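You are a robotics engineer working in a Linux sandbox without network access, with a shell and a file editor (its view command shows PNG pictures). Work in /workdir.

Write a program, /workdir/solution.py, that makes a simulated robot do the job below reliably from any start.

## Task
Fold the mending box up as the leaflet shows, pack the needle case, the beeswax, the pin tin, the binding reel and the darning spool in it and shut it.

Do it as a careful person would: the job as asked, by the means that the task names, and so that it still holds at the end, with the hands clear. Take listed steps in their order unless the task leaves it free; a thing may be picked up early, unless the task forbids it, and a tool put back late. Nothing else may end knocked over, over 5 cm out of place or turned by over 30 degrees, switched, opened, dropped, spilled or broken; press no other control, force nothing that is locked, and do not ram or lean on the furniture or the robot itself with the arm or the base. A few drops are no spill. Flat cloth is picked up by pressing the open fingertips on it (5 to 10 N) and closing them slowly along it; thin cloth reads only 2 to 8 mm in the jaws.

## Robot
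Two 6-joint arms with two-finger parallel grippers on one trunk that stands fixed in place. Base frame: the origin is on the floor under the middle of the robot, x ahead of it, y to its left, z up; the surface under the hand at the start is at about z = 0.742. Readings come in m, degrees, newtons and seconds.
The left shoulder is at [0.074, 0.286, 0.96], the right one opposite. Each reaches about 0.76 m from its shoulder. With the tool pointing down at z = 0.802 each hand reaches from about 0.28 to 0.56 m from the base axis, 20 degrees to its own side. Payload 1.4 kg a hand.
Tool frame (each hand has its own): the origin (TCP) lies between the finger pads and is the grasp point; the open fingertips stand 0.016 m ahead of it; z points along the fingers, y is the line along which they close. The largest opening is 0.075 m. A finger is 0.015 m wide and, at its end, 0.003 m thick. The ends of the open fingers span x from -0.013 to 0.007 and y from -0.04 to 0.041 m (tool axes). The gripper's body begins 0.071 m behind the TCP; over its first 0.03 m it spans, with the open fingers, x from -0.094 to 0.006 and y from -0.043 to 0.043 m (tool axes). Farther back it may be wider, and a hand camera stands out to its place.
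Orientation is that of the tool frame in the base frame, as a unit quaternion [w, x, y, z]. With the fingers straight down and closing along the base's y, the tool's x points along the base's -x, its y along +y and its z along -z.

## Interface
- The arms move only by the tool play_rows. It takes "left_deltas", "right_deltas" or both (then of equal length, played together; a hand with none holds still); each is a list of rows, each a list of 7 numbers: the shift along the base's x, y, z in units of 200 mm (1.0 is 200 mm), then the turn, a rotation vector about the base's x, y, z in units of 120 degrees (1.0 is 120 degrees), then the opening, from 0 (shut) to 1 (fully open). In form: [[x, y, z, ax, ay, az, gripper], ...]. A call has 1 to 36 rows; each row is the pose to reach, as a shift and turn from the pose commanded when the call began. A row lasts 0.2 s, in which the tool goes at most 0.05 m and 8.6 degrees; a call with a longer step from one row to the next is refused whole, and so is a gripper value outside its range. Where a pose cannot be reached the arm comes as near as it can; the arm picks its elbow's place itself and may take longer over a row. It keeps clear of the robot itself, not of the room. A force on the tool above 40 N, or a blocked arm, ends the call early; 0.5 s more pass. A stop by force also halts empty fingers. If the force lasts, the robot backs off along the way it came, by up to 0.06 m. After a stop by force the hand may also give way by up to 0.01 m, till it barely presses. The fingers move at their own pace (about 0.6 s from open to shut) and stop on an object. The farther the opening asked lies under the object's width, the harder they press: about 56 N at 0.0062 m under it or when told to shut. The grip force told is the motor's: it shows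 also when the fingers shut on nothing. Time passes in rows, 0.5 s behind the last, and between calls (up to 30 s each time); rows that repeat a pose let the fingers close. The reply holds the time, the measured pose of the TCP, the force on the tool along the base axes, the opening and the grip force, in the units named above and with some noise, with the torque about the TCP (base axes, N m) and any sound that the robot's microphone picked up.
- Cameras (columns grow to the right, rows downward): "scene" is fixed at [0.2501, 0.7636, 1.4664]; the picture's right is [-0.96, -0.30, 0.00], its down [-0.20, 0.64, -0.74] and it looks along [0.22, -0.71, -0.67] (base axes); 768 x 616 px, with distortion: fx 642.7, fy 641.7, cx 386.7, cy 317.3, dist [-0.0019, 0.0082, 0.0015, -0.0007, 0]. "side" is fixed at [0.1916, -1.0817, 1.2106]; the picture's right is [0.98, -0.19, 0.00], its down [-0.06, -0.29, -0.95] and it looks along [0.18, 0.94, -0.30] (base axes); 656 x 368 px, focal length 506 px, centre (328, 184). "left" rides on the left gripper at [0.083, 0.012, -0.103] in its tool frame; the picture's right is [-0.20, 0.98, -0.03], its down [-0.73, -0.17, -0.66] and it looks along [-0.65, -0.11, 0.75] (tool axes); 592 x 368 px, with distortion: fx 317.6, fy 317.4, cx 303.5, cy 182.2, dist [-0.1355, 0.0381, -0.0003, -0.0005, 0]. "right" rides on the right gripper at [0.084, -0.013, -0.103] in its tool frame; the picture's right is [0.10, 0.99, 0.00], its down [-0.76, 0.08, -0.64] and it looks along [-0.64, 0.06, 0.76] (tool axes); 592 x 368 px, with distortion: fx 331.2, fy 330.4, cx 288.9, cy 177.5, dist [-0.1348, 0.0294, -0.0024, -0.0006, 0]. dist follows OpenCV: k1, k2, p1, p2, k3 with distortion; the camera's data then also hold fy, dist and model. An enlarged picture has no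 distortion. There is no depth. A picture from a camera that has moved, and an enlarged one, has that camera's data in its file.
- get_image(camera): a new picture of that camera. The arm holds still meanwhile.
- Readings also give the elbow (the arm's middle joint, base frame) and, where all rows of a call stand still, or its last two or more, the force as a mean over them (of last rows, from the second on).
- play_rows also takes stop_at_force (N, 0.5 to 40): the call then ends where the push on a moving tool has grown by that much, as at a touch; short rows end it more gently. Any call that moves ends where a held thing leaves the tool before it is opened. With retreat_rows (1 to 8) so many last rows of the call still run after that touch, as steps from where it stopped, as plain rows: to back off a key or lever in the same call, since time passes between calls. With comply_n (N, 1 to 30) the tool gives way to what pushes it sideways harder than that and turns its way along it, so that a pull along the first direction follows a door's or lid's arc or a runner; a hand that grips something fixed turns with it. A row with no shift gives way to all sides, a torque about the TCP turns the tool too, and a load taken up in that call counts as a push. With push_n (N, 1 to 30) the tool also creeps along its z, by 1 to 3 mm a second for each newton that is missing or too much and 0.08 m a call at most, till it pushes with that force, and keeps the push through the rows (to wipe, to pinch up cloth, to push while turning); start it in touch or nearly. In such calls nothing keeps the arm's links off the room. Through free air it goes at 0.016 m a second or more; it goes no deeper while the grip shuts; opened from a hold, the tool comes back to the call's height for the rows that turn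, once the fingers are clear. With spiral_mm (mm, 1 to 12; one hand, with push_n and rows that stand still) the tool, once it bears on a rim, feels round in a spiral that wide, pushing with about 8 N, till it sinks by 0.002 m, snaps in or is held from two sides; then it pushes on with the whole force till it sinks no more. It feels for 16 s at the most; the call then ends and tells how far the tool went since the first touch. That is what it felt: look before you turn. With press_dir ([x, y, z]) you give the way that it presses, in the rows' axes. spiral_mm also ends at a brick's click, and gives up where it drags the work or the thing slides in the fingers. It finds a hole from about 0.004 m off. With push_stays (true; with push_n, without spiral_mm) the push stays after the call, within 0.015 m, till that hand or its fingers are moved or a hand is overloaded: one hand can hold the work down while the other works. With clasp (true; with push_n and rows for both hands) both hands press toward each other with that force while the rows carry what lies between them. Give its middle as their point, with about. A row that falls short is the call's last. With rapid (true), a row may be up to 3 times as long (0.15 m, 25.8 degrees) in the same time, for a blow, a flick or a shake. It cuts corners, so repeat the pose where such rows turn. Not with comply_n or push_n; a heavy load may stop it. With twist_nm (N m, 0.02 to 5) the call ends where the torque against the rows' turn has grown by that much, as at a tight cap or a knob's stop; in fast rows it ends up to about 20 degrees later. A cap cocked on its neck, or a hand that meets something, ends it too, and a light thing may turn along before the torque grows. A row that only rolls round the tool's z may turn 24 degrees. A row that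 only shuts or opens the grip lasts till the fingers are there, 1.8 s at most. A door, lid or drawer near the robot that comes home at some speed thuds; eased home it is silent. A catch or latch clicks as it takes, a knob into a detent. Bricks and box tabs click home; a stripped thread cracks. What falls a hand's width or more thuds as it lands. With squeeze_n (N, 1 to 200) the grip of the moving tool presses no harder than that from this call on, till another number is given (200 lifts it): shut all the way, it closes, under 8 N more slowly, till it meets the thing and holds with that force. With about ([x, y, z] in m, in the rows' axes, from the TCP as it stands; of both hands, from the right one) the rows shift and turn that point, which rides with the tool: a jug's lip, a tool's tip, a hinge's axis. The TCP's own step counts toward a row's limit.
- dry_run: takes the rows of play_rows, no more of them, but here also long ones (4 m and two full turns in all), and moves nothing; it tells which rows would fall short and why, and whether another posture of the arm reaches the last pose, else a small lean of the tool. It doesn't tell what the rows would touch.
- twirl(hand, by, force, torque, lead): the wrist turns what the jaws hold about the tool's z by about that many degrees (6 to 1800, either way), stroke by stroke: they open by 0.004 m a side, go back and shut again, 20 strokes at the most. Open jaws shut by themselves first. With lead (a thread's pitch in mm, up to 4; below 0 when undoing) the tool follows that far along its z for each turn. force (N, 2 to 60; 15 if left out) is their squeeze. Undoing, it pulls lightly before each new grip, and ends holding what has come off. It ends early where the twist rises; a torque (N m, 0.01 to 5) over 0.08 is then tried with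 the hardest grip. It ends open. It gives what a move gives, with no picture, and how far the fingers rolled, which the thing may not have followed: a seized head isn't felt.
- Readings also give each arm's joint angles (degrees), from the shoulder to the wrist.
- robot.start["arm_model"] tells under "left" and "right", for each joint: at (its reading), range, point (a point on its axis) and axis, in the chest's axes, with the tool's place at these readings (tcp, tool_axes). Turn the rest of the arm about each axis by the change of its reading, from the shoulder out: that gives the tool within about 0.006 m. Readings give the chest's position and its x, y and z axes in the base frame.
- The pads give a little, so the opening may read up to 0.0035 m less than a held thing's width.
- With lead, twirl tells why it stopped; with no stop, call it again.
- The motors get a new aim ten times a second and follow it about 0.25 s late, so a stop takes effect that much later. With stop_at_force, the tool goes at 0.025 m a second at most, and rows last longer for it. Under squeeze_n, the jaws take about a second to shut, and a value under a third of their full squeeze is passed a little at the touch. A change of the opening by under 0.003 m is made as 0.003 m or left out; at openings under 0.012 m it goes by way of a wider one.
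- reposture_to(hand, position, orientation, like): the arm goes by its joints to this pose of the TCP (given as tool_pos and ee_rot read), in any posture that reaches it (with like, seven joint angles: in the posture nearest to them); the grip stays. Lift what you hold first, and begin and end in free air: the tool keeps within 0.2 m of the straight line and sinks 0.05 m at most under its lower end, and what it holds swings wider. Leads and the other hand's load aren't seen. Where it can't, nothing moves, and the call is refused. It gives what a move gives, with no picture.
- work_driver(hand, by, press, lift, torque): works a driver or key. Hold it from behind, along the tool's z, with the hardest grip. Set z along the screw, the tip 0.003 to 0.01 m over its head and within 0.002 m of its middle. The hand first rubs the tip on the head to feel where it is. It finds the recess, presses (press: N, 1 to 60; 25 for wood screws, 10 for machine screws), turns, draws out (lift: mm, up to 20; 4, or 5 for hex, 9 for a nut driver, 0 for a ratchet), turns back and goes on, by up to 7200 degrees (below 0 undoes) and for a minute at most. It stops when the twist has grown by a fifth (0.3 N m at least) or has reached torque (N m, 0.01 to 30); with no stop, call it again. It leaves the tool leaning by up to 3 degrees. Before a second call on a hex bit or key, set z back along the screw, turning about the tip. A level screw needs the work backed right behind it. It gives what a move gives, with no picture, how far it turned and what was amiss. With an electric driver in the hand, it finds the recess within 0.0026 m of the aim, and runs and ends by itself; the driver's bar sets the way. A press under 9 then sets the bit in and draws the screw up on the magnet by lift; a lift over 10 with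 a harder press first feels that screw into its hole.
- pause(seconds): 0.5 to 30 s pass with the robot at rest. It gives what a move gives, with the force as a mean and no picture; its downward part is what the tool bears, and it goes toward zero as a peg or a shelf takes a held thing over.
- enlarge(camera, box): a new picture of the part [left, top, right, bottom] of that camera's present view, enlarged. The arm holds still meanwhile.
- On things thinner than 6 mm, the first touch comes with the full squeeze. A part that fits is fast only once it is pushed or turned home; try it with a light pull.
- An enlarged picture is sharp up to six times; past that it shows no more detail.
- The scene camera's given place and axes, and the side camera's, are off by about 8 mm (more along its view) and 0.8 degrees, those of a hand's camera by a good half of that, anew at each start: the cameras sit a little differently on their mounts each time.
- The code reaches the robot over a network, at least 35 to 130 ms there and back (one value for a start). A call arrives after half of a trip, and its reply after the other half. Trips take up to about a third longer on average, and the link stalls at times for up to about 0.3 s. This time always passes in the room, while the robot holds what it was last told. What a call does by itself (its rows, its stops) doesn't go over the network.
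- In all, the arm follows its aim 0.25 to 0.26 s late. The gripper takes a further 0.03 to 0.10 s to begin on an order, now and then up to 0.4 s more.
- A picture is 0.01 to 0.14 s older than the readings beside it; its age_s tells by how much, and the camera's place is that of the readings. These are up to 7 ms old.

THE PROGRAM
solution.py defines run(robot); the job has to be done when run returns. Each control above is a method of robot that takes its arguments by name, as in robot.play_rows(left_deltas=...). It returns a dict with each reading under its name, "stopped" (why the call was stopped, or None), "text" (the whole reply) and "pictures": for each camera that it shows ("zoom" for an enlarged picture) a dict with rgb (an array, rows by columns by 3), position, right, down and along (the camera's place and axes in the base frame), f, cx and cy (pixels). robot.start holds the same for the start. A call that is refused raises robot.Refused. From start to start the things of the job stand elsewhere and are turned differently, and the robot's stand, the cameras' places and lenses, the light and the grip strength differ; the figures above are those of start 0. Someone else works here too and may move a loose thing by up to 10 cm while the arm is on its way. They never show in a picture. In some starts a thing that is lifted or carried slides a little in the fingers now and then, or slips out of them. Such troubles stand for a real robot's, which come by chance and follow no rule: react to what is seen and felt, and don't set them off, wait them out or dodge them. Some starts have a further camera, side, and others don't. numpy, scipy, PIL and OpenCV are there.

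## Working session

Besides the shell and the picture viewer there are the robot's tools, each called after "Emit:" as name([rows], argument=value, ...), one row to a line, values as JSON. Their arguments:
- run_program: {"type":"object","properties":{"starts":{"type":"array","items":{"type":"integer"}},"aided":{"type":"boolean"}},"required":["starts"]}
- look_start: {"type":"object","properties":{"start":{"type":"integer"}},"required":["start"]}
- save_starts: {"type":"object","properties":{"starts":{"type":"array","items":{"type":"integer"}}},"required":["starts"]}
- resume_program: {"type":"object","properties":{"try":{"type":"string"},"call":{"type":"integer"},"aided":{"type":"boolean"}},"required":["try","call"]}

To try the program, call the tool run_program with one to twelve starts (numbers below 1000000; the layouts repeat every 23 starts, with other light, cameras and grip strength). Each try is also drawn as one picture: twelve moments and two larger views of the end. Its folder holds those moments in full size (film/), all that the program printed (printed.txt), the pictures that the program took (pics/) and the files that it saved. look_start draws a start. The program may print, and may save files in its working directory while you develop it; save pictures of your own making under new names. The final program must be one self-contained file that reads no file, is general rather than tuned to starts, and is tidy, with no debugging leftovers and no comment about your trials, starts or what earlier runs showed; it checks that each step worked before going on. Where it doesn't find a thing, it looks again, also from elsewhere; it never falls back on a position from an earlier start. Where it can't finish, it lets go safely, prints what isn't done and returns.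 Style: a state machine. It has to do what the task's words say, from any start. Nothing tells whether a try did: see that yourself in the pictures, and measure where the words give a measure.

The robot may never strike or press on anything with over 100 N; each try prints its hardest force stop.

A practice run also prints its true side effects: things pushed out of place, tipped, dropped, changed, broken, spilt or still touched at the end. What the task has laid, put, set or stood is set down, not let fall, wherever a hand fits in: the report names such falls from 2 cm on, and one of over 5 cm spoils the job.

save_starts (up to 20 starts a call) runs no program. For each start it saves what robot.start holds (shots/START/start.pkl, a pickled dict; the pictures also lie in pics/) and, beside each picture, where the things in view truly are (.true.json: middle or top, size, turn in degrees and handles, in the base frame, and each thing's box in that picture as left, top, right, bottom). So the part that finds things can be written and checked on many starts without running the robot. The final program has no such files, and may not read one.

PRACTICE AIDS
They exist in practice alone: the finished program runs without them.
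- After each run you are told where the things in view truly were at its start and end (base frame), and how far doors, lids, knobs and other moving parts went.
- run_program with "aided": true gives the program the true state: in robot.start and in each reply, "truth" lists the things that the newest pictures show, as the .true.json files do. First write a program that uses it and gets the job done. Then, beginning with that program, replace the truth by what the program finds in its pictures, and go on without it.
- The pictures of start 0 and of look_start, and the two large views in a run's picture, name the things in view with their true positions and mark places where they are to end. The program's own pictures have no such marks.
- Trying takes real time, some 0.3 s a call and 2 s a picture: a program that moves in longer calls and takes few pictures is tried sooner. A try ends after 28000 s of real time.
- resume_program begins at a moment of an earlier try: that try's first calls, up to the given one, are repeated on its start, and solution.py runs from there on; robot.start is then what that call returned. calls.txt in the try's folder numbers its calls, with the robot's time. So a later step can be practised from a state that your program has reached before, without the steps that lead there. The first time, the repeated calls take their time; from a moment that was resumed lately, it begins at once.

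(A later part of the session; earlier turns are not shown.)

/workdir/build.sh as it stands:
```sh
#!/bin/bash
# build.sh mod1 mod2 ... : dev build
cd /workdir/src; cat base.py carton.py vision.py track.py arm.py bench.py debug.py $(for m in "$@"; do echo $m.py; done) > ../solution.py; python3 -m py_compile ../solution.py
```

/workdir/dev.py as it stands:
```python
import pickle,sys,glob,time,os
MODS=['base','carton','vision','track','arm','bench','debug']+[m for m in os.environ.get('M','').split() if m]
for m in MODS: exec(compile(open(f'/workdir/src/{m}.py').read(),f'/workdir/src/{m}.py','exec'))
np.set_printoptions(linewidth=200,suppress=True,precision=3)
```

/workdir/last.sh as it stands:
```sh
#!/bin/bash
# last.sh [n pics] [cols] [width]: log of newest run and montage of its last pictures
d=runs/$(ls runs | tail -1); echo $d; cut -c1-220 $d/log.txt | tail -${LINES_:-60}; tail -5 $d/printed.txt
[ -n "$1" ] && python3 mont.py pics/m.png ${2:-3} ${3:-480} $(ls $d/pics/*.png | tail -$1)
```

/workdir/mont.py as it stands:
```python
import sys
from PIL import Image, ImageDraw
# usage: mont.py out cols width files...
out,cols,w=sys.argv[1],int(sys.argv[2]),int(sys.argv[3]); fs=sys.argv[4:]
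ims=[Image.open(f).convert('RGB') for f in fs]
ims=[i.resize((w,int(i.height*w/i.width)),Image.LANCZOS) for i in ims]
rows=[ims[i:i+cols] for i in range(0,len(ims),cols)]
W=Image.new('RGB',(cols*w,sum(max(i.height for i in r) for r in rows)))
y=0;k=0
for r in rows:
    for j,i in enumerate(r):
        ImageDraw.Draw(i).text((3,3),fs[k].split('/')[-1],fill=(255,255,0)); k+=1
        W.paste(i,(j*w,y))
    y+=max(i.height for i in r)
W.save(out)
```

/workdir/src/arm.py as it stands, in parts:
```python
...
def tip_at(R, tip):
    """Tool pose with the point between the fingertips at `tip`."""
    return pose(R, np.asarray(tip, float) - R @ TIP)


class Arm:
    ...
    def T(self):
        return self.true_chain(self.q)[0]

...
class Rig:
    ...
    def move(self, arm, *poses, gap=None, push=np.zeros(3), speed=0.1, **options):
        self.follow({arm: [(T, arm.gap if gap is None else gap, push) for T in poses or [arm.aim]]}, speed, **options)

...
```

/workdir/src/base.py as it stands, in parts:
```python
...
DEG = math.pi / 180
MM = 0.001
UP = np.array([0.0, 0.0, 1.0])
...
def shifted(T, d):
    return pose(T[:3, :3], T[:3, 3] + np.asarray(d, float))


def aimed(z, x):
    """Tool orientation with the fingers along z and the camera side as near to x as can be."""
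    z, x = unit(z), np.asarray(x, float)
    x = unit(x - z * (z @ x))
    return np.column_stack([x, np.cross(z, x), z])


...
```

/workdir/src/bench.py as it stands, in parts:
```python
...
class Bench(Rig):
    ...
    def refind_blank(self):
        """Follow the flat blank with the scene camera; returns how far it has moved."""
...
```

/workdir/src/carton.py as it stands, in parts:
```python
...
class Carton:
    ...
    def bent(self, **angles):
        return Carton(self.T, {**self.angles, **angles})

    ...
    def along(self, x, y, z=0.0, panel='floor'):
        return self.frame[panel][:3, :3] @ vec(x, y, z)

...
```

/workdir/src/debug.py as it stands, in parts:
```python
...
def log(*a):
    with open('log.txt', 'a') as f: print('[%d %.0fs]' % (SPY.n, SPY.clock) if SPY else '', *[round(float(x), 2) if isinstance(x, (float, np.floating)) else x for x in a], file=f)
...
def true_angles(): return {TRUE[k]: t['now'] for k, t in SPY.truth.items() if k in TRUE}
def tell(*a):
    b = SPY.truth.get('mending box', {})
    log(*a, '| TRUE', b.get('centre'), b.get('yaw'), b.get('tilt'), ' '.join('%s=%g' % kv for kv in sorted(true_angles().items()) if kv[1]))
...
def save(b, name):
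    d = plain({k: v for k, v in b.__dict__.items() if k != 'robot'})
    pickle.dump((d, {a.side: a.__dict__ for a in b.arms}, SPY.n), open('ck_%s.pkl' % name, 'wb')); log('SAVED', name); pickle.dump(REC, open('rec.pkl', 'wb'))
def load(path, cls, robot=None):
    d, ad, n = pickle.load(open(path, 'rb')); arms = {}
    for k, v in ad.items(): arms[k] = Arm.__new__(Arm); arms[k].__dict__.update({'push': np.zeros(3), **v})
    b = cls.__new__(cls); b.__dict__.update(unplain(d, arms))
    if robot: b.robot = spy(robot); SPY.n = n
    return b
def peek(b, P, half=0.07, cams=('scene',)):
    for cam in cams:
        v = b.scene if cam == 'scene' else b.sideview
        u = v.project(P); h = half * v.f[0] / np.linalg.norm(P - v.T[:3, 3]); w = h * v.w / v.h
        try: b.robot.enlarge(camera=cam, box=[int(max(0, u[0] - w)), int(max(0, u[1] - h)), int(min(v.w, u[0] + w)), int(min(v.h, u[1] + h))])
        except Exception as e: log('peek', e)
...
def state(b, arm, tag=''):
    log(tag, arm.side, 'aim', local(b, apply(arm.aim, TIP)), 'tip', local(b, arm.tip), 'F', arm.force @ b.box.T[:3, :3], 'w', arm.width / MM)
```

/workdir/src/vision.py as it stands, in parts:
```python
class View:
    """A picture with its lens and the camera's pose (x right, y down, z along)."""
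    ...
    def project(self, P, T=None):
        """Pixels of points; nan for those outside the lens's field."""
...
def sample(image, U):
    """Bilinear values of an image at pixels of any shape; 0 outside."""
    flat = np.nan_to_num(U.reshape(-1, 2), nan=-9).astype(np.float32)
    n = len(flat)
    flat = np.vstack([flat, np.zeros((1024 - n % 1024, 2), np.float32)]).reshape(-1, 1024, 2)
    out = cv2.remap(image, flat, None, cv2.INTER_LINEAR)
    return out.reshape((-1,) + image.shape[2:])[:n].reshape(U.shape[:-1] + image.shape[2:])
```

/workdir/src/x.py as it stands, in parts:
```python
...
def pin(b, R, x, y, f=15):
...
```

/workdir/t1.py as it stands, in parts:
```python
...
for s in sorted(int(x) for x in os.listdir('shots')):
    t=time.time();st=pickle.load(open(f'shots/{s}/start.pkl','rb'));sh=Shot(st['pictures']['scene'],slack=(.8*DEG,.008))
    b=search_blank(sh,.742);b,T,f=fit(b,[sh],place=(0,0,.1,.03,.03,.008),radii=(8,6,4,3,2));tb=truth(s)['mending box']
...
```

```bash
cd /workdir && ./last.sh; d=runs/$(ls runs | tail -1); python3 mont.py pics/m.png 3 480 $(ls $d/pics/*zoom.png)
```

```text
runs/020_start15
[187 197s] under left aim [-111.87 -105.13   10.35] tip [-115.62 -108.17    9.87] F [-3.29  0.26 -0.1 ] w 20.2
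[187 197s] | TRUE [0.43, 0.129, 0.738] -84.0 0 earL=21.4 sideL=0.8
[192 207s] grip left aim [-106.68 -105.88   15.49] tip [-105.2  -108.27   21.54] F [-0.38  2.05 -1.7 ] w 2.1
[192 207s] | TRUE [0.432, 0.118, 0.739] -85.0 0 earL=5.4 earR=0.7 front=0.7 sideL=34.5 sideR=1.3
[193 207s] SAVED a
[195 209s] bend 70 left aim [ -96.17 -105.87   21.18] tip [ -91.1  -105.88   29.15] F [-1.69 -1.62  2.8 ] w 2.1
[195 209s] | TRUE [0.433, 0.117, 0.738] -86.0 0 earL=6.7 earR=0.6 front=0.7 sideL=66.2 sideR=1.3
[198 211s] back left aim [-107.47 -105.86   14.67] tip [-106.74 -106.43   20.22] F [ 2.07 -1.34  2.6 ] w 2.1
[198 211s] | TRUE [0.433, 0.118, 0.739] -85.0 0 back=-0.1 earL=5.6 earR=0.6 front=0.7 sideL=33.7 sideR=1.3
[200 212s] free left aim [-107.47 -105.86   14.67] tip [-107.34 -105.43   19.81] F [ 0.54 -0.27  1.15] w 30.0
[200 212s] | TRUE [0.432, 0.118, 0.739] -85.0 0 back=-0.1 earL=13.6 earR=0.6 front=0.7 sideL=31.4 sideR=1.3
[203 216s] bend 90 left aim [ -88.64 -105.87   21.5 ] tip [ -83.02 -102.5    29.98] F [-1.62 -4.65  5.8 ] w 2.1
[203 216s] | TRUE [0.434, 0.117, 0.738] -88.0 0 earL=8.7 earR=0.6 front=0.6 sideL=86.9 sideR=1.2
[206 218s] back left aim [-101.49 -105.87   19.25] tip [-100.09 -102.25   25.59] F [ 1.21 -0.84  2.5 ] w 2.1
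[206 218s] | TRUE [0.438, 0.121, 0.739] -85.0 0 back=-0.6 earL=5.2 earR=1.3 front=1.1 sideL=53.2 sideR=1.2
[208 220s] free left aim [-101.49 -105.87   19.25] tip [-103.14 -106.73   21.14] F [-0.03 -0.38  0.87] w 30.0
[208 220s] | TRUE [0.438, 0.121, 0.739] -85.0 0 back=-0.1 earL=13.5 earR=1.3 front=1.1 sideL=42.6 sideR=1.2
[211 224s] bend 110 left aim [ -81.46 -105.87   19.22] tip [ -77.72 -103.57   24.77] F [-2.27 -4.17  2.7 ] w 2.1
[211 224s] | TRUE [0.441, 0.126, 0.739] -86.0 0 back=0.2 earL=6.8 earR=1.2 front=-0.8 inner=0.6 sideL=108.3 sideR=1.2
[214 226s] back left aim [ -94.3  -105.87   21.51] tip [ -93.18 -103.41   27.02] F [-0.12  2.53  1.2 ] w 2.1
[214 226s] | TRUE [0.441, 0.126, 0.74] -86.0 1 back=-0.7 earL=6.6 earR=1.2 front=0.9 inner=0.6 sideL=74.4 sideR=1.2
[216 227s] free left aim [ -94.3  -105.87   21.51] tip [ -95.56 -108.3    25.03] F [ 0.   -0.8   0.61] w 30.0
[216 227s] | TRUE [0.441, 0.126, 0.739] -86.0 0 back=-0.3 earL=13.5 earR=1.2 front=0.9 inner=0.6 sideL=54.6 sideR=1.2
[219 231s] bend 130 left aim [ -75.49 -105.87   14.63] tip [ -75.15 -102.78   20.37] F [-0.13 -1.19  1.  ] w 2.1
[219 231s] | TRUE [0.445, 0.128, 0.74] -87.0 1 back=1.3 earL=8.4 earR=1.1 front=-5.7 inner=3 rearL=-1.3 sideL=129.4 sideR=1.2 top=1.4
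[222 233s] back left aim [ -86.78 -105.87   21.17] tip [ -87.89 -106.02   25.36] F [ 1.7   2.63 -0.6 ] w 2.1
[222 233s] | TRUE [0.443, 0.13, 0.739] -87.0 0 back=-0.4 earL=7.5 earR=1.1 front=0.3 inner=1.1 rearL=-1.3 sideL=95 sideR=1.2 top=0.5
[224 235s] free left aim [ -86.78 -105.87   21.17] tip [ -87.41 -106.58   25.37] F [ 0.21 -0.    0.58] w 30.0
[224 235s] | TRUE [0.443, 0.13, 0.739] -86.0 0 back=-0.1 earL=13.6 earR=1.1 front=0.4 inner=1.1 rearL=-1.3 sideL=69.2 sideR=1.2 top=0.5
[227 238s] bend 145 left aim [ -72.25 -105.87    9.99] tip [ -74.57 -110.39   20.69] F [-4.09 -1.46  3.5 ] w 2.5
[227 238s] | TRUE [0.445, 0.132, 0.74] -85.0 1 earR=1 front=-0.3 inner=1.2 rearL=-2.5 sideL=136.9 sideR=1.1 top=0.6
[230 240s] back left aim [ -81.46 -105.87   19.22] tip [ -85.01 -112.02   24.26] F [2.52 0.93 1.9 ] w 2.1
[230 240s] | TRUE [0.444, 0.136, 0.74] -84.0 1 back=-0.8 earL=2.5 earR=1 front=0.5 inner=0.8 rearL=-1.2 sideL=109.5 sideR=1.1 top=0.1
[232 242s] free left aim [ -81.46 -105.87   19.22] tip [ -83.93 -109.87   22.74] F [0.35 0.12 1.02] w 30.2
[232 242s] | TRUE [0.445, 0.135, 0.739] -83.0 0 back=-0.3 earL=13.2 earR=1 front=0.5 inner=0.7 rearL=-1.2 sideL=79.6 sideR=1.1 top=0.1
[234 245s] SAVED b
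```

View /workdir/pics/m.png

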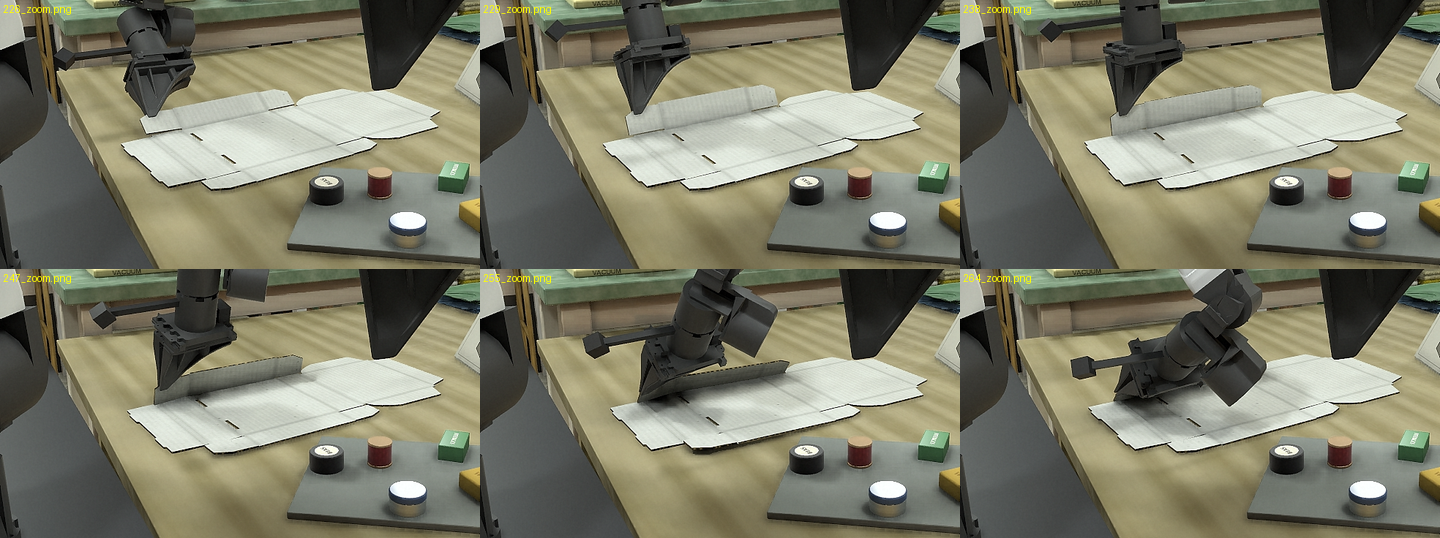

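```bash
cd /workdir
cat > src/e.py <<'EOF'

def run(robot):
    b = load('/workdir/runs/020_start15/ck_a.pkl', Bench, robot)
    box, L, R = b.box, b.left, b.right
    def look(tag):
        b.robot.get_image(camera='left'); state(b, L, tag); tell()
    def at(a, depth=20, ear=5):
        c = box.bent(sideL=a, earL=ear)
        return shifted(tip_at(aimed(c.along(1, 0, 0, 'earL'), c.along(0, -1, 0, 'earL')), c.at(-133 + depth, -106, 0, 'earL')), 0.003 * UP)
    def bend(a, c): b.move(L, *[at(a) for a in np.linspace(a, c, 6)], speed=0.05)
    def free(tag): b.move(L, gap=0.03); look(tag); b.move(L, gap=0)
    bend(38, 110); look('110'); bend(110, 60); free('free')
    bend(60, 110); b.robot.pause(seconds=30); look('110 held'); bend(110, 60); free('free after hold')
    for i in range(3): bend(60, 110); bend(110, 60)
    free('free after cycles')
    bend(60, 135); look('135'); bend(135, 75); b.move(L, gap=0.03); look('free')
    b.move(L, shifted(L.aim, 0.06 * UP))
    peek(b, box.at(0, 0, 0), 0.25); tell()
    b.box = box.bent(**true_angles()); log(b.refind_blank() / MM)
    pin(b, R, 50, 0, 12); log(b.refind_blank() / MM); box = b.box
    save(b, 'a')
    RL = aimed(-UP, box.along(0, -1))
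    def at(a): return tip_at(RL, box.bent(earL=a).at(-112, -116, -6, 'earL'))
    b.move(L, shifted(at(-5), 0.05 * UP), gap=0); b.move(L, at(-5))
    now = 0
    for top in (110, 135, 150, 165, 178):
        b.move(L, *[at(a) for a in np.linspace(now, top, 10)], speed=0.05); look('bend %d' % top)
        now = top - 80
        b.move(L, *[at(a) for a in np.linspace(top, now, 10)], speed=0.05); look('back')
    save(b, 'b')
EOF
./build.sh x e
```

```text
(no output)
```

Emit:
resume_program(try="020_start15", call=193, aided=true)

```text
start 15: the program ran to its end; ended at 311 s after 56 calls; force stops 0; side effects: pb box is still touched; pb box left front ear is still touched; picture: runs/021_start15/film.png
truly, at the start (base frame, m): mending box middle [0.429, 0.131, 0.738], turned -84.0 degrees; needle case middle [0.561, -0.161, 0.755], turned -140.0 degrees; mending box inside top [0.431, 0.131, 0.74], turned -84.0 degrees; beeswax middle [0.521, -0.253, 0.755], turned -96.0 degrees; pin tin middle [0.437, -0.237, 0.756], turned -166.0 degrees; binding reel middle [0.414, -0.116, 0.756], turned 93.0 degrees; darning spool middle [0.47, -0.139, 0.76], turned 156.0 degrees; notions board middle [0.486, -0.185, 0.741], turned 50.0 degrees; mending box inner wall middle [0.282, 0.115, 0.738], turned to 0.0 degrees (shut 90.0, open 0.0); mending box wall top middle [0.307, 0.117, 0.738], turned to -0.0 degrees (shut 90.0, open 0.0); mending box front wall middle [0.331, 0.12, 0.738], turned to -0.0 degrees (shut 90.0, open 0.0); mending box right front ear middle [0.342, 0.008, 0.738], turned to -0.0 degrees (shut 90.0, open 0.0); mending box left front ear middle [0.317, 0.232, 0.738], turned to -0.0 degrees (shut 90.0, open 0.0); mending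 box right side middle [0.442, 0.019, 0.738], turned to 0.0 degrees (shut 90.0, open 0.0); mending box left side middle [0.416, 0.244, 0.738], turned to 0.0 degrees (shut 90.0, open 0.0); mending box back wall middle [0.527, 0.142, 0.738], turned to -0.0 degrees (shut 90.0, open 0.0)
truly, at the end (base frame, m): mending box middle [0.445, 0.133, 0.738], turned -83.0 degrees; needle case middle [0.561, -0.161, 0.755], turned -140.0 degrees; mending box inside top [0.446, 0.133, 0.74], turned -83.0 degrees; beeswax middle [0.521, -0.253, 0.755], turned -96.0 degrees; pin tin middle [0.437, -0.237, 0.756], turned -166.0 degrees; binding reel middle [0.414, -0.116, 0.756], turned 93.0 degrees; darning spool middle [0.47, -0.139, 0.76], turned 156.0 degrees; mending box left front ear middle [0.373, 0.204, 0.769], turned to 111.9 degrees (shut 90.0, open 0.0); mending box right side middle [0.458, 0.021, 0.739], turned to 1.2 degrees (shut 90.0, open 0.0); mending box front wall middle [0.347, 0.121, 0.739], turned to 0.1 degrees (shut 90.0, open 0.0); mending box left side middle [0.433, 0.234, 0.758], turned to 62.6 degrees (shut 90.0, open 0.0); mending box wall top middle [0.322, 0.118, 0.739], turned to 1.1 degrees (shut 90.0, open 0.0); mending box inner wall middle [0.298, 0.115, 0.74], turned to 1.2 degrees (shut 90.0, open 0.0); mending box right front ear middle [0.359, 0.009, 0.739], turned to 1.2 degrees (shut 90.0, open 0.0); mending box back wall middle [0.542, 0.145, 0.738], turned to 0.0 degrees (shut 90.0, open 0.0); mending box right back ear middle [0.555, 0.033, 0.739], turned to 1.0 degrees (shut 90.0, open 0.0)
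truly, parts that move: mending box inner wall turns from 90 (shut) to 0 (open) degrees: 0 at the start, 0 to 1.4 on the way, 1.2 at the end; mending box wall top turns from 90 (shut) to 0 (open) degrees: -0 at the start, -0 to 1.5 on the way, 1.1 at the end; mending box front wall turns from 90 (shut) to 0 (open) degrees: -0 at the start, -3.8 to 1.1 on the way, 0.1 at the end; mending box right front ear turns from 90 (shut) to 0 (open) degrees: -0 at the start, -0 to 1.4 on the way, 1.2 at the end; mending box left front ear turns from 90 (shut) to 0 (open) degrees: -0 at the start, -0 to 170.1 on the way, 111.9 at the end; mending box right side turns from 90 (shut) to 0 (open) degrees: 0 at the start, 0 to 1.3 on the way, 1.2 at the end; mending box left side turns from 90 (shut) to 0 (open) degrees: 0 at the start, 0 to 132.9 on the way, 62.6 at the end; mending box back wall turns from 90 (shut) to 0 (open) degrees: -0 at the start, -0.6 to 0.9 on the way, 0 at the end
```

```bash
cd /workdir && ./last.sh | sed 's/back=[-0-9.]* //; s/earR=[-0-9.]* //; s/sideR=[-0-9.]*//; s/top=[-0-9.]*//; s/inner=[-0-9.]* //'
```

```text
runs/021_start15
[195 210s] 110 left aim [ -81.45 -105.86   22.22] tip [ -75.49 -100.43   28.61] F [-1.04 -0.29  4.  ] w 2.1
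[195 210s] | TRUE [0.436, 0.12, 0.739] -88.0 0 earL=8.3 front=-1.2 sideL=107.6  
[198 214s] free left aim [ -99.77 -105.86   23.05] tip [ -99.64 -106.39   26.79] F [0.01 0.09 1.1 ] w 30.0
[198 214s] | TRUE [0.435, 0.123, 0.739] -85.0 0 earL=13.6 front=1.1 sideL=53.6  
[202 248s] 110 held left aim [ -81.46 -105.87   22.22] tip [ -78.7  -101.1    27.42] F [-2.36 -2.25  1.9 ] w 2.1
[202 248s] | TRUE [0.437, 0.124, 0.739] -88.0 0 earL=8.9 front=-1.5 sideL=108.5  
[205 252s] free after hold left aim [ -99.77 -105.86   23.05] tip [-101.17 -109.98   24.21] F [0.4  0.62 0.24] w 30.0
[205 252s] | TRUE [0.436, 0.126, 0.739] -85.0 0 earL=13.4 front=1.1 sideL=59.8  
[214 268s] free after cycles left aim [ -99.77 -105.86   23.05] tip [-100.33 -108.51   24.95] F [ 0.28 -0.82  1.07] w 30.0
[214 268s] | TRUE [0.439, 0.127, 0.739] -85.0 0 earL=13.2 front=0.4 sideL=60.2  
[217 272s] 135 left aim [ -74.27 -105.87   16.18] tip [ -73.4  -107.51   21.83] F [-1.71 -1.82  1.9 ] w 2.1
[217 272s] | TRUE [0.441, 0.133, 0.741] -84.0 1 earL=4.9 front=-3.8 rearL=-1.3 sideL=132.9  
[220 276s] free left aim [ -94.3  -105.86   24.51] tip [ -95.92 -107.26   27.96] F [ 0.03 -0.77  0.09] w 30.0
[220 276s] | TRUE [0.445, 0.133, 0.739] -83.0 0 earL=12.5 front=-1 rearL=-1.3 sideL=70.2  
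[222 278s] | TRUE [0.445, 0.133, 0.739] -83.0 0 earL=12.5 front=-1 rearL=-1.3 sideL=70.2  
[223 278s] 18.2
[226 286s]  right aim [50. -0.  6.] tip [50.38 -2.84  2.07] F [ 0.01 -1.51 12.8 ] w 0.0
[227 286s] 0.23
[227 286s] SAVED a
[231 291s] bend 110 left aim [-58.67 -64.2   33.61] tip [-64.22 -75.07  37.73] F [-2.41 -5.54  0.7 ] w 0.0
[231 291s] | TRUE [0.445, 0.133, 0.738] -83.0 0 earL=108.4 front=0.1 rearR=1 sideL=85.3  
[233 293s] back left aim [ -83.2  -113.27   24.78] tip [ -85.08 -116.56   26.9 ] F [1.56 0.41 1.7 ] w 0.0
[233 293s] | TRUE [0.445, 0.133, 0.738] -83.0 0 earL=55 front=0.1 rearR=1 sideL=73  
[235 295s] bend 135 left aim [-65.98 -47.18  30.98] tip [-69.81 -54.16  35.17] F [-0.67 -2.13  1.  ] w 0.0
[235 295s] | TRUE [0.445, 0.133, 0.738] -83.0 0 earL=137.3 front=0.1 rearR=1 sideL=75.3  
[237 298s] back left aim [ -68.7  -102.66   30.  ] tip [ -67.01 -104.05   34.36] F [2.02 3.27 1.4 ] w 0.0
[237 298s] | TRUE [0.445, 0.133, 0.738] -83.0 0 earL=74.4 front=0.1 rearR=1 sideL=72.5  
[239 300s] bend 150 left aim [-73.42 -39.13  28.3 ] tip [-75.25 -44.62  32.45] F [-0.6  -2.34  0.5 ] w 0.0
[239 300s] | TRUE [0.445, 0.133, 0.738] -83.0 0 earL=149.1 front=0.1 rearR=1 sideL=72.5  
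[241 302s] back left aim [-62.53 -93.48  32.22] tip [-62.46 -96.25  35.19] F [-0.33  1.35  0.  ] w 0.0
[241 302s] | TRUE [0.445, 0.133, 0.738] -83.0 0 earL=87.7 front=0.1 rearR=1 sideL=69.9  
[243 304s] bend 165 left aim [-82.57 -33.41  25.  ] tip [-84.01 -36.19  27.93] F [-0.74 -2.73  0.3 ] w 0.0
[243 304s] | TRUE [0.445, 0.133, 0.738] -83.0 0 earL=160 front=0.1 rearL=-1.3 rearR=1 sideL=66.4  
[245 306s] back left aim [-58.82 -82.91  33.55] tip [-59.84 -85.57  36.33] F [ 0.48  2.26 -0.3 ] w 0.0
[245 306s] | TRUE [0.445, 0.133, 0.738] -83.0 0 earL=100.6 front=0.1 rearR=1 sideL=65.8  
[247 309s] bend 178 left aim [-91.4  -30.64  21.83] tip [-92.66 -34.1   25.04] F [-0.16 -2.1   0.5 ] w 0.0
[247 309s] | TRUE [0.445, 0.133, 0.738] -83.0 0 earL=170.1 front=0.1 rearL=-1.3 rearR=1 sideL=63.9  
[249 311s] back left aim [-57.78 -73.19  33.93] tip [-55.55 -70.41  38.81] F [2.12 3.26 1.3 ] w 0.0
[249 311s] | TRUE [0.445, 0.133, 0.738] -83.0 0 earL=111.9 front=0.1 rearR=1 sideL=62.6  
[249 311s] SAVED b
```

```bash
cd /workdir
python3 -c "
from dev import *
b=load('runs/021_start15/ck_b.pkl',Bench); L=b.left
for r in ('020','021'):
  for side,q,qc,F,M in pickle.load(open(f'runs/{r}_start15/rec.pkl','rb'))[:32]:
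    if side=='left': print(r,'q4 %.0f'%(q[4]/DEG),'e',(qc-q)/DEG,F@b.box.T[:3,:3],np.array(M)@b.box.T[:3,:3])
" | sed -n '7,45p' | cut -c1-150
```

```text
020 q4 40 e [ 1.137  0.24   0.101 -1.891  1.04   1.755] [-0.347  2.059 -1.7  ] [-0.089 -0.15   0.06 ]
020 q4 70 e [ 1.045  0.904 -0.21  -0.82   2.385  1.208] [-1.712 -1.6    2.8  ] [ 0.334 -0.233  0.12 ]
020 q4 38 e [ 0.679  0.711  0.103 -1.87   0.443  1.412] [ 2.046 -1.365  2.6  ] [ 0.017 -0.022  0.01 ]
020 q4 38 e [ 0.743  0.53   0.426 -2.095  0.435  1.771] [ 0.539 -0.279  1.15 ] [-0.017 -0.058  0.01 ]
020 q4 38 e [ 0.701  0.396  0.275 -1.945  0.674  1.691] [-0.082  0.393  0.62 ] [ 0.115 -0.045 -0.04 ]
020 q4 91 e [ 0.807  2.049 -0.383  0.086  1.618  1.256] [-1.688 -4.626  5.8  ] [ 0.37  -0.268 -0.02 ]
020 q4 56 e [ 0.803  1.046  0.395 -1.075  1.037  1.492] [ 1.203 -0.856  2.5  ] [-0.019 -0.068 -0.02 ]
020 q4 57 e [ 1.042  0.428  0.063 -1.2    0.236  1.595] [-0.037 -0.378  0.87 ] [0.   0.   0.04]
020 q4 56 e [ 1.133  0.567 -0.177 -0.994  1.54   1.613] [0.558 0.595 0.93 ] [ 0.024 -0.053 -0.01 ]
020 q4 108 e [ 0.648  1.923 -0.973  0.781  0.739  1.192] [-2.333 -4.142  2.7  ] [ 0.497 -0.213 -0.15 ]
020 q4 77 e [ 0.509  1.005  0.165 -0.596  0.098  0.72 ] [-0.086  2.53   1.2  ] [-0.009  0.011  0.01 ]
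020 q4 77 e [ 0.718  0.928 -0.489 -0.649  0.064  1.018] [-0.009 -0.795  0.61 ] [-0.01   0.001  0.01 ]
020 q4 77 e [ 0.678  1.029 -0.404 -0.638  0.369  1.061] [ 0.028 -0.578 -0.13 ] [ 0.012 -0.062 -0.03 ]
020 q4 121 e [ 0.498  1.709 -1.201  0.702 -0.654  1.094] [-0.149 -1.191  1.   ] [ 0.099 -0.174 -0.02 ]
020 q4 97 e [ 0.419  0.917 -0.322 -0.441 -0.456  0.687] [ 1.737  2.604 -0.6  ] [0.   0.   0.05]
020 q4 96 e [ 0.563  1.053 -0.534 -0.243 -0.001  0.845] [ 0.211 -0.006  0.58 ] [0.012 0.019 0.04 ]
020 q4 97 e [ 0.533  1.057 -0.678 -0.416 -0.101  0.796] [0.372 0.236 0.57 ] [ 0.022 -0.063  0.04 ]
020 q4 127 e [ 0.509  1.882 -1.905 -0.728  0.501  1.739] [-4.106 -1.401  3.5  ] [-0.026 -0.45  -0.11 ]
020 q4 108 e [ 0.412  0.825 -0.721 -1.251  0.08   1.189] [2.531 0.893 1.9  ] [-0.082 -0.01  -0.07 ]
020 q4 109 e [ 0.302  0.756 -0.816 -0.496 -0.191  1.03 ] [0.347 0.118 1.02 ] [-0.02   0.002  0.01 ]
020 q4 109 e [ 0.425  0.805 -0.768 -1.207 -0.185  1.284] [0.274 0.097 1.88 ] [-0.103 -0.017 -0.04 ]
020 q4 108 e [ 0.511  0.764 -0.76  -0.605 -0.154  1.119] [ 0.262 -0.244  0.96 ] [-0.037  0.025 -0.02 ]
021 q4 108 e [ 0.324  1.797 -0.366  0.732  0.279  1.129] [-1.042 -0.273  4.   ] [ 0.17  -0.172 -0.09 ]
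021 q4 62 e [ 0.833  1.057  0.377 -1.172  0.527  1.094] [ 0.372 -0.248  1.1  ] [ 0.004 -0.051 -0.03 ]
021 q4 62 e [ 0.837  0.753  0.294 -1.198  0.559  1.319] [0.011 0.089 1.1  ] [ 0.01  -0.082  0.02 ]
021 q4 62 e [ 0.807  0.732  0.346 -1.369  0.572  1.442] [0.205 0.428 0.6  ] [ 0.017 -0.022 -0.01 ]
021 q4 109 e [ 0.592  1.975 -1.083  1.287 -0.02   1.244] [-2.394 -2.22   1.9  ] [ 0.21  -0.177 -0.06 ]
021 q4 62 e [ 0.885  1.226 -0.131 -0.658  0.04   1.127] [ 0.706 -2.406  3.9  ] [0.087 0.05  0.05 ]
021 q4 62 e [ 0.855  0.721 -0.414 -0.764  0.107  1.434] [0.409 0.614 0.24 ] [ 0.019 -0.012  0.   ]
021 q4 62 e [ 0.895  0.717 -0.502 -0.533  0.459  1.421] [ 0.33  -0.102  0.57 ] [ 0.14  -0.007  0.04 ]
021 q4 108 e [ 0.493  1.558 -1.227  0.837  0.26   1.004] [-3.151 -2.629  0.4  ] [ 0.045 -0.207 -0.08 ]
021 q4 62 e [ 0.835  0.823 -0.141 -0.961 -0.134  1.14 ] [0.186 0.682 0.9  ] [-0.066  0.038  0.01 ]
021 q4 108 e [ 0.526  1.331 -0.805  0.417  0.139  0.988] [-1.725 -2.505  1.6  ] [ 0.128 -0.187 -0.07 ]
021 q4 62 e [ 0.898  0.796  0.323 -1.582 -0.373  1.265] [-0.112 -1.699  1.6  ] [0.015 0.038 0.04 ]
021 q4 108 e [ 0.414  1.481 -1.148  1.071  0.23   0.961] [-1.675 -0.496  2.1  ] [ 0.139 -0.179 -0.11 ]
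021 q4 63 e [ 0.493  1.016  0.062 -0.86  -0.417  0.812] [0.546 0.335 1.6  ] [-0.053  0.057  0.   ]
021 q4 62 e [ 0.538  0.816 -0.094 -0.942 -0.155  1.194] [ 0.27 -0.82  1.07] [-0.041 -0.005  0.   ]
021 q4 62 e [ 0.684  0.718  0.003 -1.097 -0.009  1.245] [-0.056 -0.527  0.57 ] [-0.024 -0.027  0.03 ]
021 q4 123 e [ 0.418  1.987 -1.837  0.736  0.391  1.215] [-1.737 -1.798  1.9  ] [-0.008 -0.301 -0.16 ]
```

```bash
cd /workdir && cat > top.py <<'EOF'
from dev import *
ims=[]
for s in range(23):
    st=pickle.load(open(f'shots/{s}/start.pkl','rb')); v=View(st['pictures']['scene'])
    c=0.0042
    Y,X=np.meshgrid(np.arange(0.75,-0.4,-c),np.arange(0.95,0.0,-c))
    im=sample(v.rgb,v.project(np.stack([X,Y,X*0+0.74],-1))).copy()
    px=lambda x,y:(int((0.75-y)/c),int((0.95-x)/c))
    for y in (0.3,-0.3):
        cv2.circle(im,px(.06,y),4,(255,0,0),-1); cv2.circle(im,px(.06,y),int(.53/c),(255,0,0) if y>0 else (0,0,255),1)
    cv2.putText(im,str(s),(3,14),0,.5,(255,255,0),2)
    ims.append(im)
ims.append(ims[0]*0)
cv2.imwrite('pics/m.png',np.vstack([np.hstack(ims[i:i+6]) for i in range(0,24,6)])[...,::-1])
EOF
python3 top.py
```

```text
(no output)
```

View /workdir/pics/m.png

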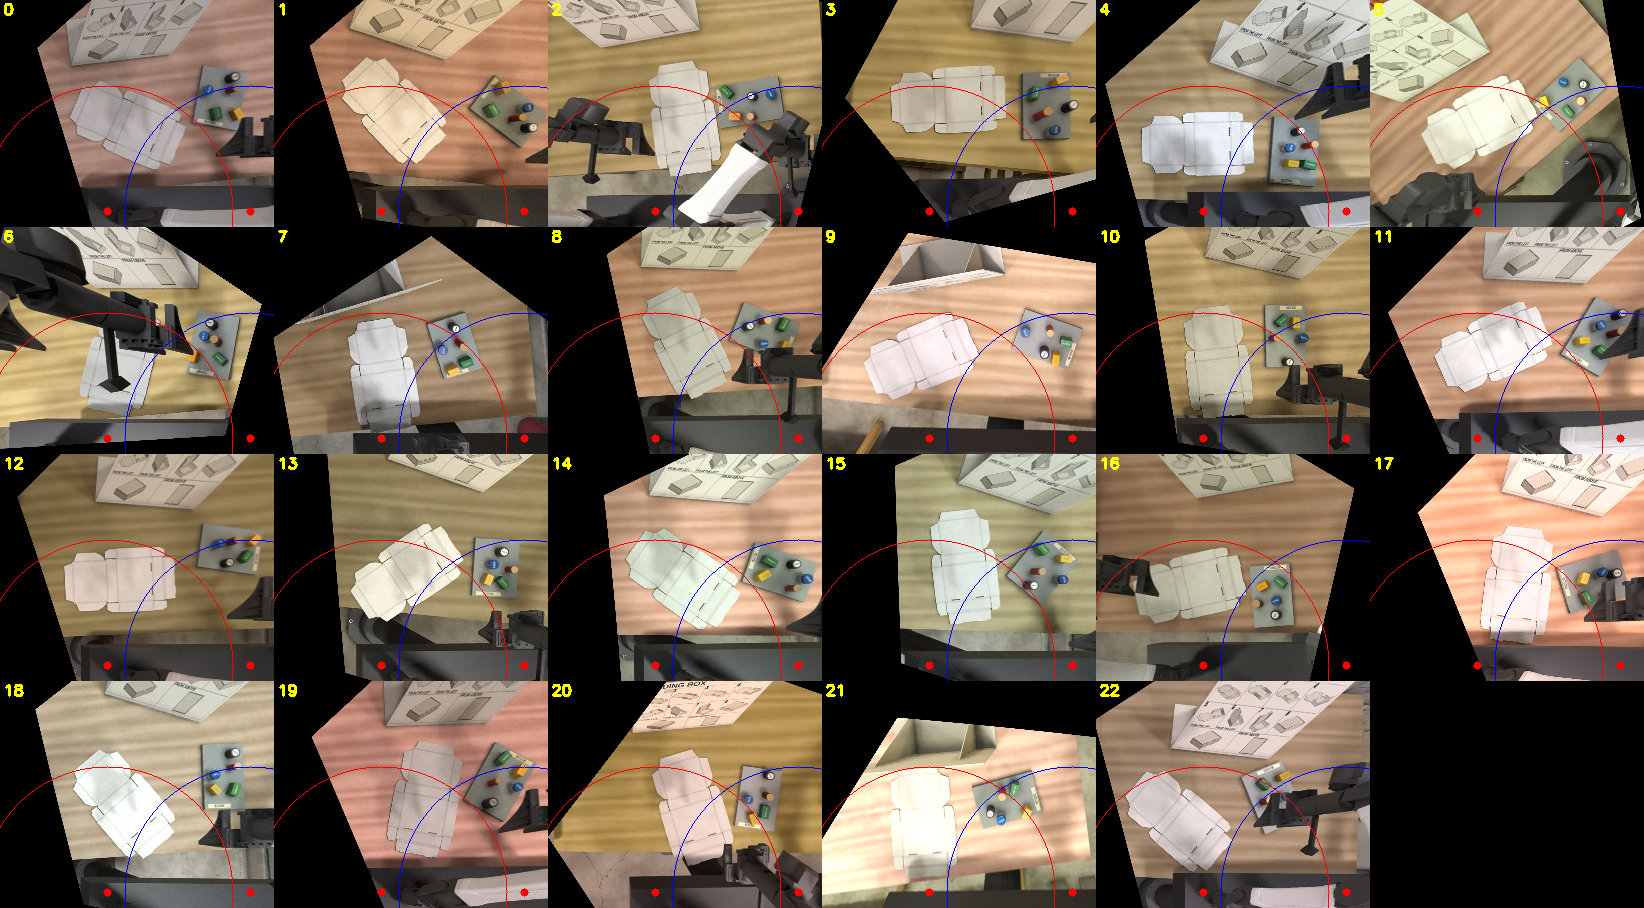

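```bash
cd /workdir
cat > src/e.py <<'EOF'

def run(robot):
    b = load('/workdir/runs/021_start15/ck_b.pkl', Bench, robot)
    box, L, R = b.box, b.left, b.right
    def look(tag):
        peek(b, box.at(-90, y, 20), 0.1, ('side',)); t = true_angles(); log(tag, t.get('earL'), t.get('rearL'), t.get('sideL'), _time.time() % 1000)
    RL = aimed(-UP, box.along(0, -1)); y = -80
    b.move(L, shifted(L.aim, 0.05 * UP))
    def at(a, z=6): return tip_at(RL, box.bent(earL=a).at(-112, -116, z, 'earL'))
    b.move(L, shifted(at(125), 0.05 * UP), at(125))
    now = 125
    for top in (70, 40, 0):
        b.move(L, *[at(a) for a in np.linspace(now, top, 10)], speed=0.05); look('unbend %d' % top)
        now = min(125, top + 90)
        b.move(L, *[at(a) for a in np.linspace(top, now, 10)], speed=0.05); look('back')
    b.move(L, shifted(L.aim, 0.05 * UP)); y = 80
    def at(a): return tip_at(RL, box.bent(rearL=a, sideL=75).at(-112, 108, -8, 'rearL'))
    b.move(L, shifted(at(-15), 0.06 * UP)); b.move(L, at(-15))
    now = -15
    for hold in (0, 10, 20, 30, 60, 120):
        b.move(L, *[at(a) for a in np.linspace(now, 110, 10)], speed=0.05)
        for i in range(0, hold, 30): b.robot.pause(seconds=min(30, hold))
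        look('held %d' % hold)
        now = 30
        b.move(L, *[at(a) for a in np.linspace(110, now, 10)], speed=0.05); look('back')
    save(b, 'b')
EOF
./build.sh x e
```

```text
(no output)
```

Emit:
resume_program(try="021_start15", call=249, aided=true)

```text
start 15: the program ran to its end; ended at 602 s after 50 calls; force stops 0; side effects: pb box is still touched; picture: runs/022_start15/film.png
truly, at the start (base frame, m): mending box middle [0.429, 0.131, 0.738], turned -84.0 degrees; needle case middle [0.561, -0.161, 0.755], turned -140.0 degrees; mending box inside top [0.431, 0.131, 0.74], turned -84.0 degrees; beeswax middle [0.521, -0.253, 0.755], turned -96.0 degrees; pin tin middle [0.437, -0.237, 0.756], turned -166.0 degrees; binding reel middle [0.414, -0.116, 0.756], turned 93.0 degrees; darning spool middle [0.47, -0.139, 0.76], turned 156.0 degrees; notions board middle [0.486, -0.185, 0.741], turned 50.0 degrees; mending box inner wall middle [0.282, 0.115, 0.738], turned to 0.0 degrees (shut 90.0, open 0.0); mending box wall top middle [0.307, 0.117, 0.738], turned to -0.0 degrees (shut 90.0, open 0.0); mending box front wall middle [0.331, 0.12, 0.738], turned to -0.0 degrees (shut 90.0, open 0.0); mending box right front ear middle [0.342, 0.008, 0.738], turned to -0.0 degrees (shut 90.0, open 0.0); mending box left front ear middle [0.317, 0.232, 0.738], turned to -0.0 degrees (shut 90.0, open 0.0); mending box right side middle [0.442, 0.019, 0.738], turned to 0.0 degrees (shut 90.0, open 0.0); mending box left side middle [0.416, 0.244, 0.738], turned to 0.0 degrees (shut 90.0, open 0.0); mending box back wall middle [0.527, 0.142, 0.738], turned to -0.0 degrees (shut 90.0, open 0.0)
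truly, at the end (base frame, m): mending box middle [0.445, 0.133, 0.738], turned -83.0 degrees; needle case middle [0.561, -0.161, 0.755], turned -140.0 degrees; mending box inside top [0.446, 0.133, 0.74], turned -83.0 degrees; beeswax middle [0.521, -0.253, 0.755], turned -96.0 degrees; pin tin middle [0.437, -0.237, 0.756], turned -166.0 degrees; binding reel middle [0.414, -0.116, 0.756], turned 93.0 degrees; darning spool middle [0.47, -0.139, 0.76], turned 156.0 degrees; mending box left back ear middle [0.518, 0.223, 0.767], turned to 63.9 degrees (shut 90.0, open 0.0); mending box right side middle [0.458, 0.021, 0.739], turned to 1.1 degrees (shut 90.0, open 0.0); mending box back wall middle [0.542, 0.145, 0.738], turned to 0.0 degrees (shut 90.0, open 0.0); mending box left lid wing middle [0.625, 0.259, 0.739], turned to 0.0 degrees (shut 90.0, open 0.0); mending box left side middle [0.432, 0.232, 0.758], turned to 66.8 degrees (shut 90.0, open 0.0); mending box front wall middle [0.347, 0.121, 0.738], turned to -0.0 degrees (shut 90.0, open 0.0); mending box right front ear middle [0.359, 0.009, 0.739], turned to 1.1 degrees (shut 90.0, open 0.0); mending box right back ear middle [0.555, 0.033, 0.739], turned to 0.9 degrees (shut 90.0, open 0.0); mending box lid middle [0.634, 0.156, 0.738], turned to -0.0 degrees (shut 90.0, open 0.0)
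truly, parts that move: mending box inner wall turns from 90 (shut) to 0 (open) degrees: 0 at the start, 0 to 1.4 on the way, 1.2 at the end; mending box wall top turns from 90 (shut) to 0 (open) degrees: -0 at the start, -0 to 1.5 on the way, 1 at the end; mending box front wall turns from 90 (shut) to 0 (open) degrees: -0 at the start, -3.8 to 1.1 on the way, -0 at the end; mending box right front ear turns from 90 (shut) to 0 (open) degrees: -0 at the start, -0 to 1.4 on the way, 1.1 at the end; mending box left front ear turns from 90 (shut) to 0 (open) degrees: -0 at the start, -0 to 170.1 on the way, 39.7 at the end; mending box right side turns from 90 (shut) to 0 (open) degrees: 0 at the start, 0 to 1.3 on the way, 1.1 at the end; mending box left side turns from 90 (shut) to 0 (open) degrees: 0 at the start, 0 to 132.9 on the way, 66.8 at the end; mending box back wall turns from 90 (shut) to 0 (open) degrees: -0 at the start, -0.6 to 0.9 on the way, 0 at the end
```

```bash
cd /workdir && ./last.sh
```

```text
runs/022_start15
[253 316s] unbend 70 66.0 None 61.2 251.79
[255 317s] back 70.4 None 61.2 254.23
[257 320s] unbend 40 41.4 None 61.2 257.5
[259 322s] back 69.5 None 61.2 260.47
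[261 324s] unbend 0 8.8 None 61.2 264.84
[263 327s] back 39.7 None 61.2 268.42
[268 335s] held 0 None 101.7 89.7 279.12
[270 337s] back None 50.4 70.3 282.21
[273 350s] held 10 None 104.2 70.4 298.55
[275 352s] back None 61.0 68.8 301.61
[278 374s] held 20 None 106.8 68.7 331.21
[280 376s] back None 62.8 67.7 334.52
[283 409s] held 30 None 108.5 67.6 375.98
[285 411s] back None 63.9 67.2 378.94
[289 474s] held 60 None 106.6 67.2 461.87
[291 476s] back None 63.9 66.9 465.42
[297 600s] held 120 None 106.4 67.1 633.27
[299 602s] back None 63.9 66.8 636.56
[299 602s] SAVED b
```

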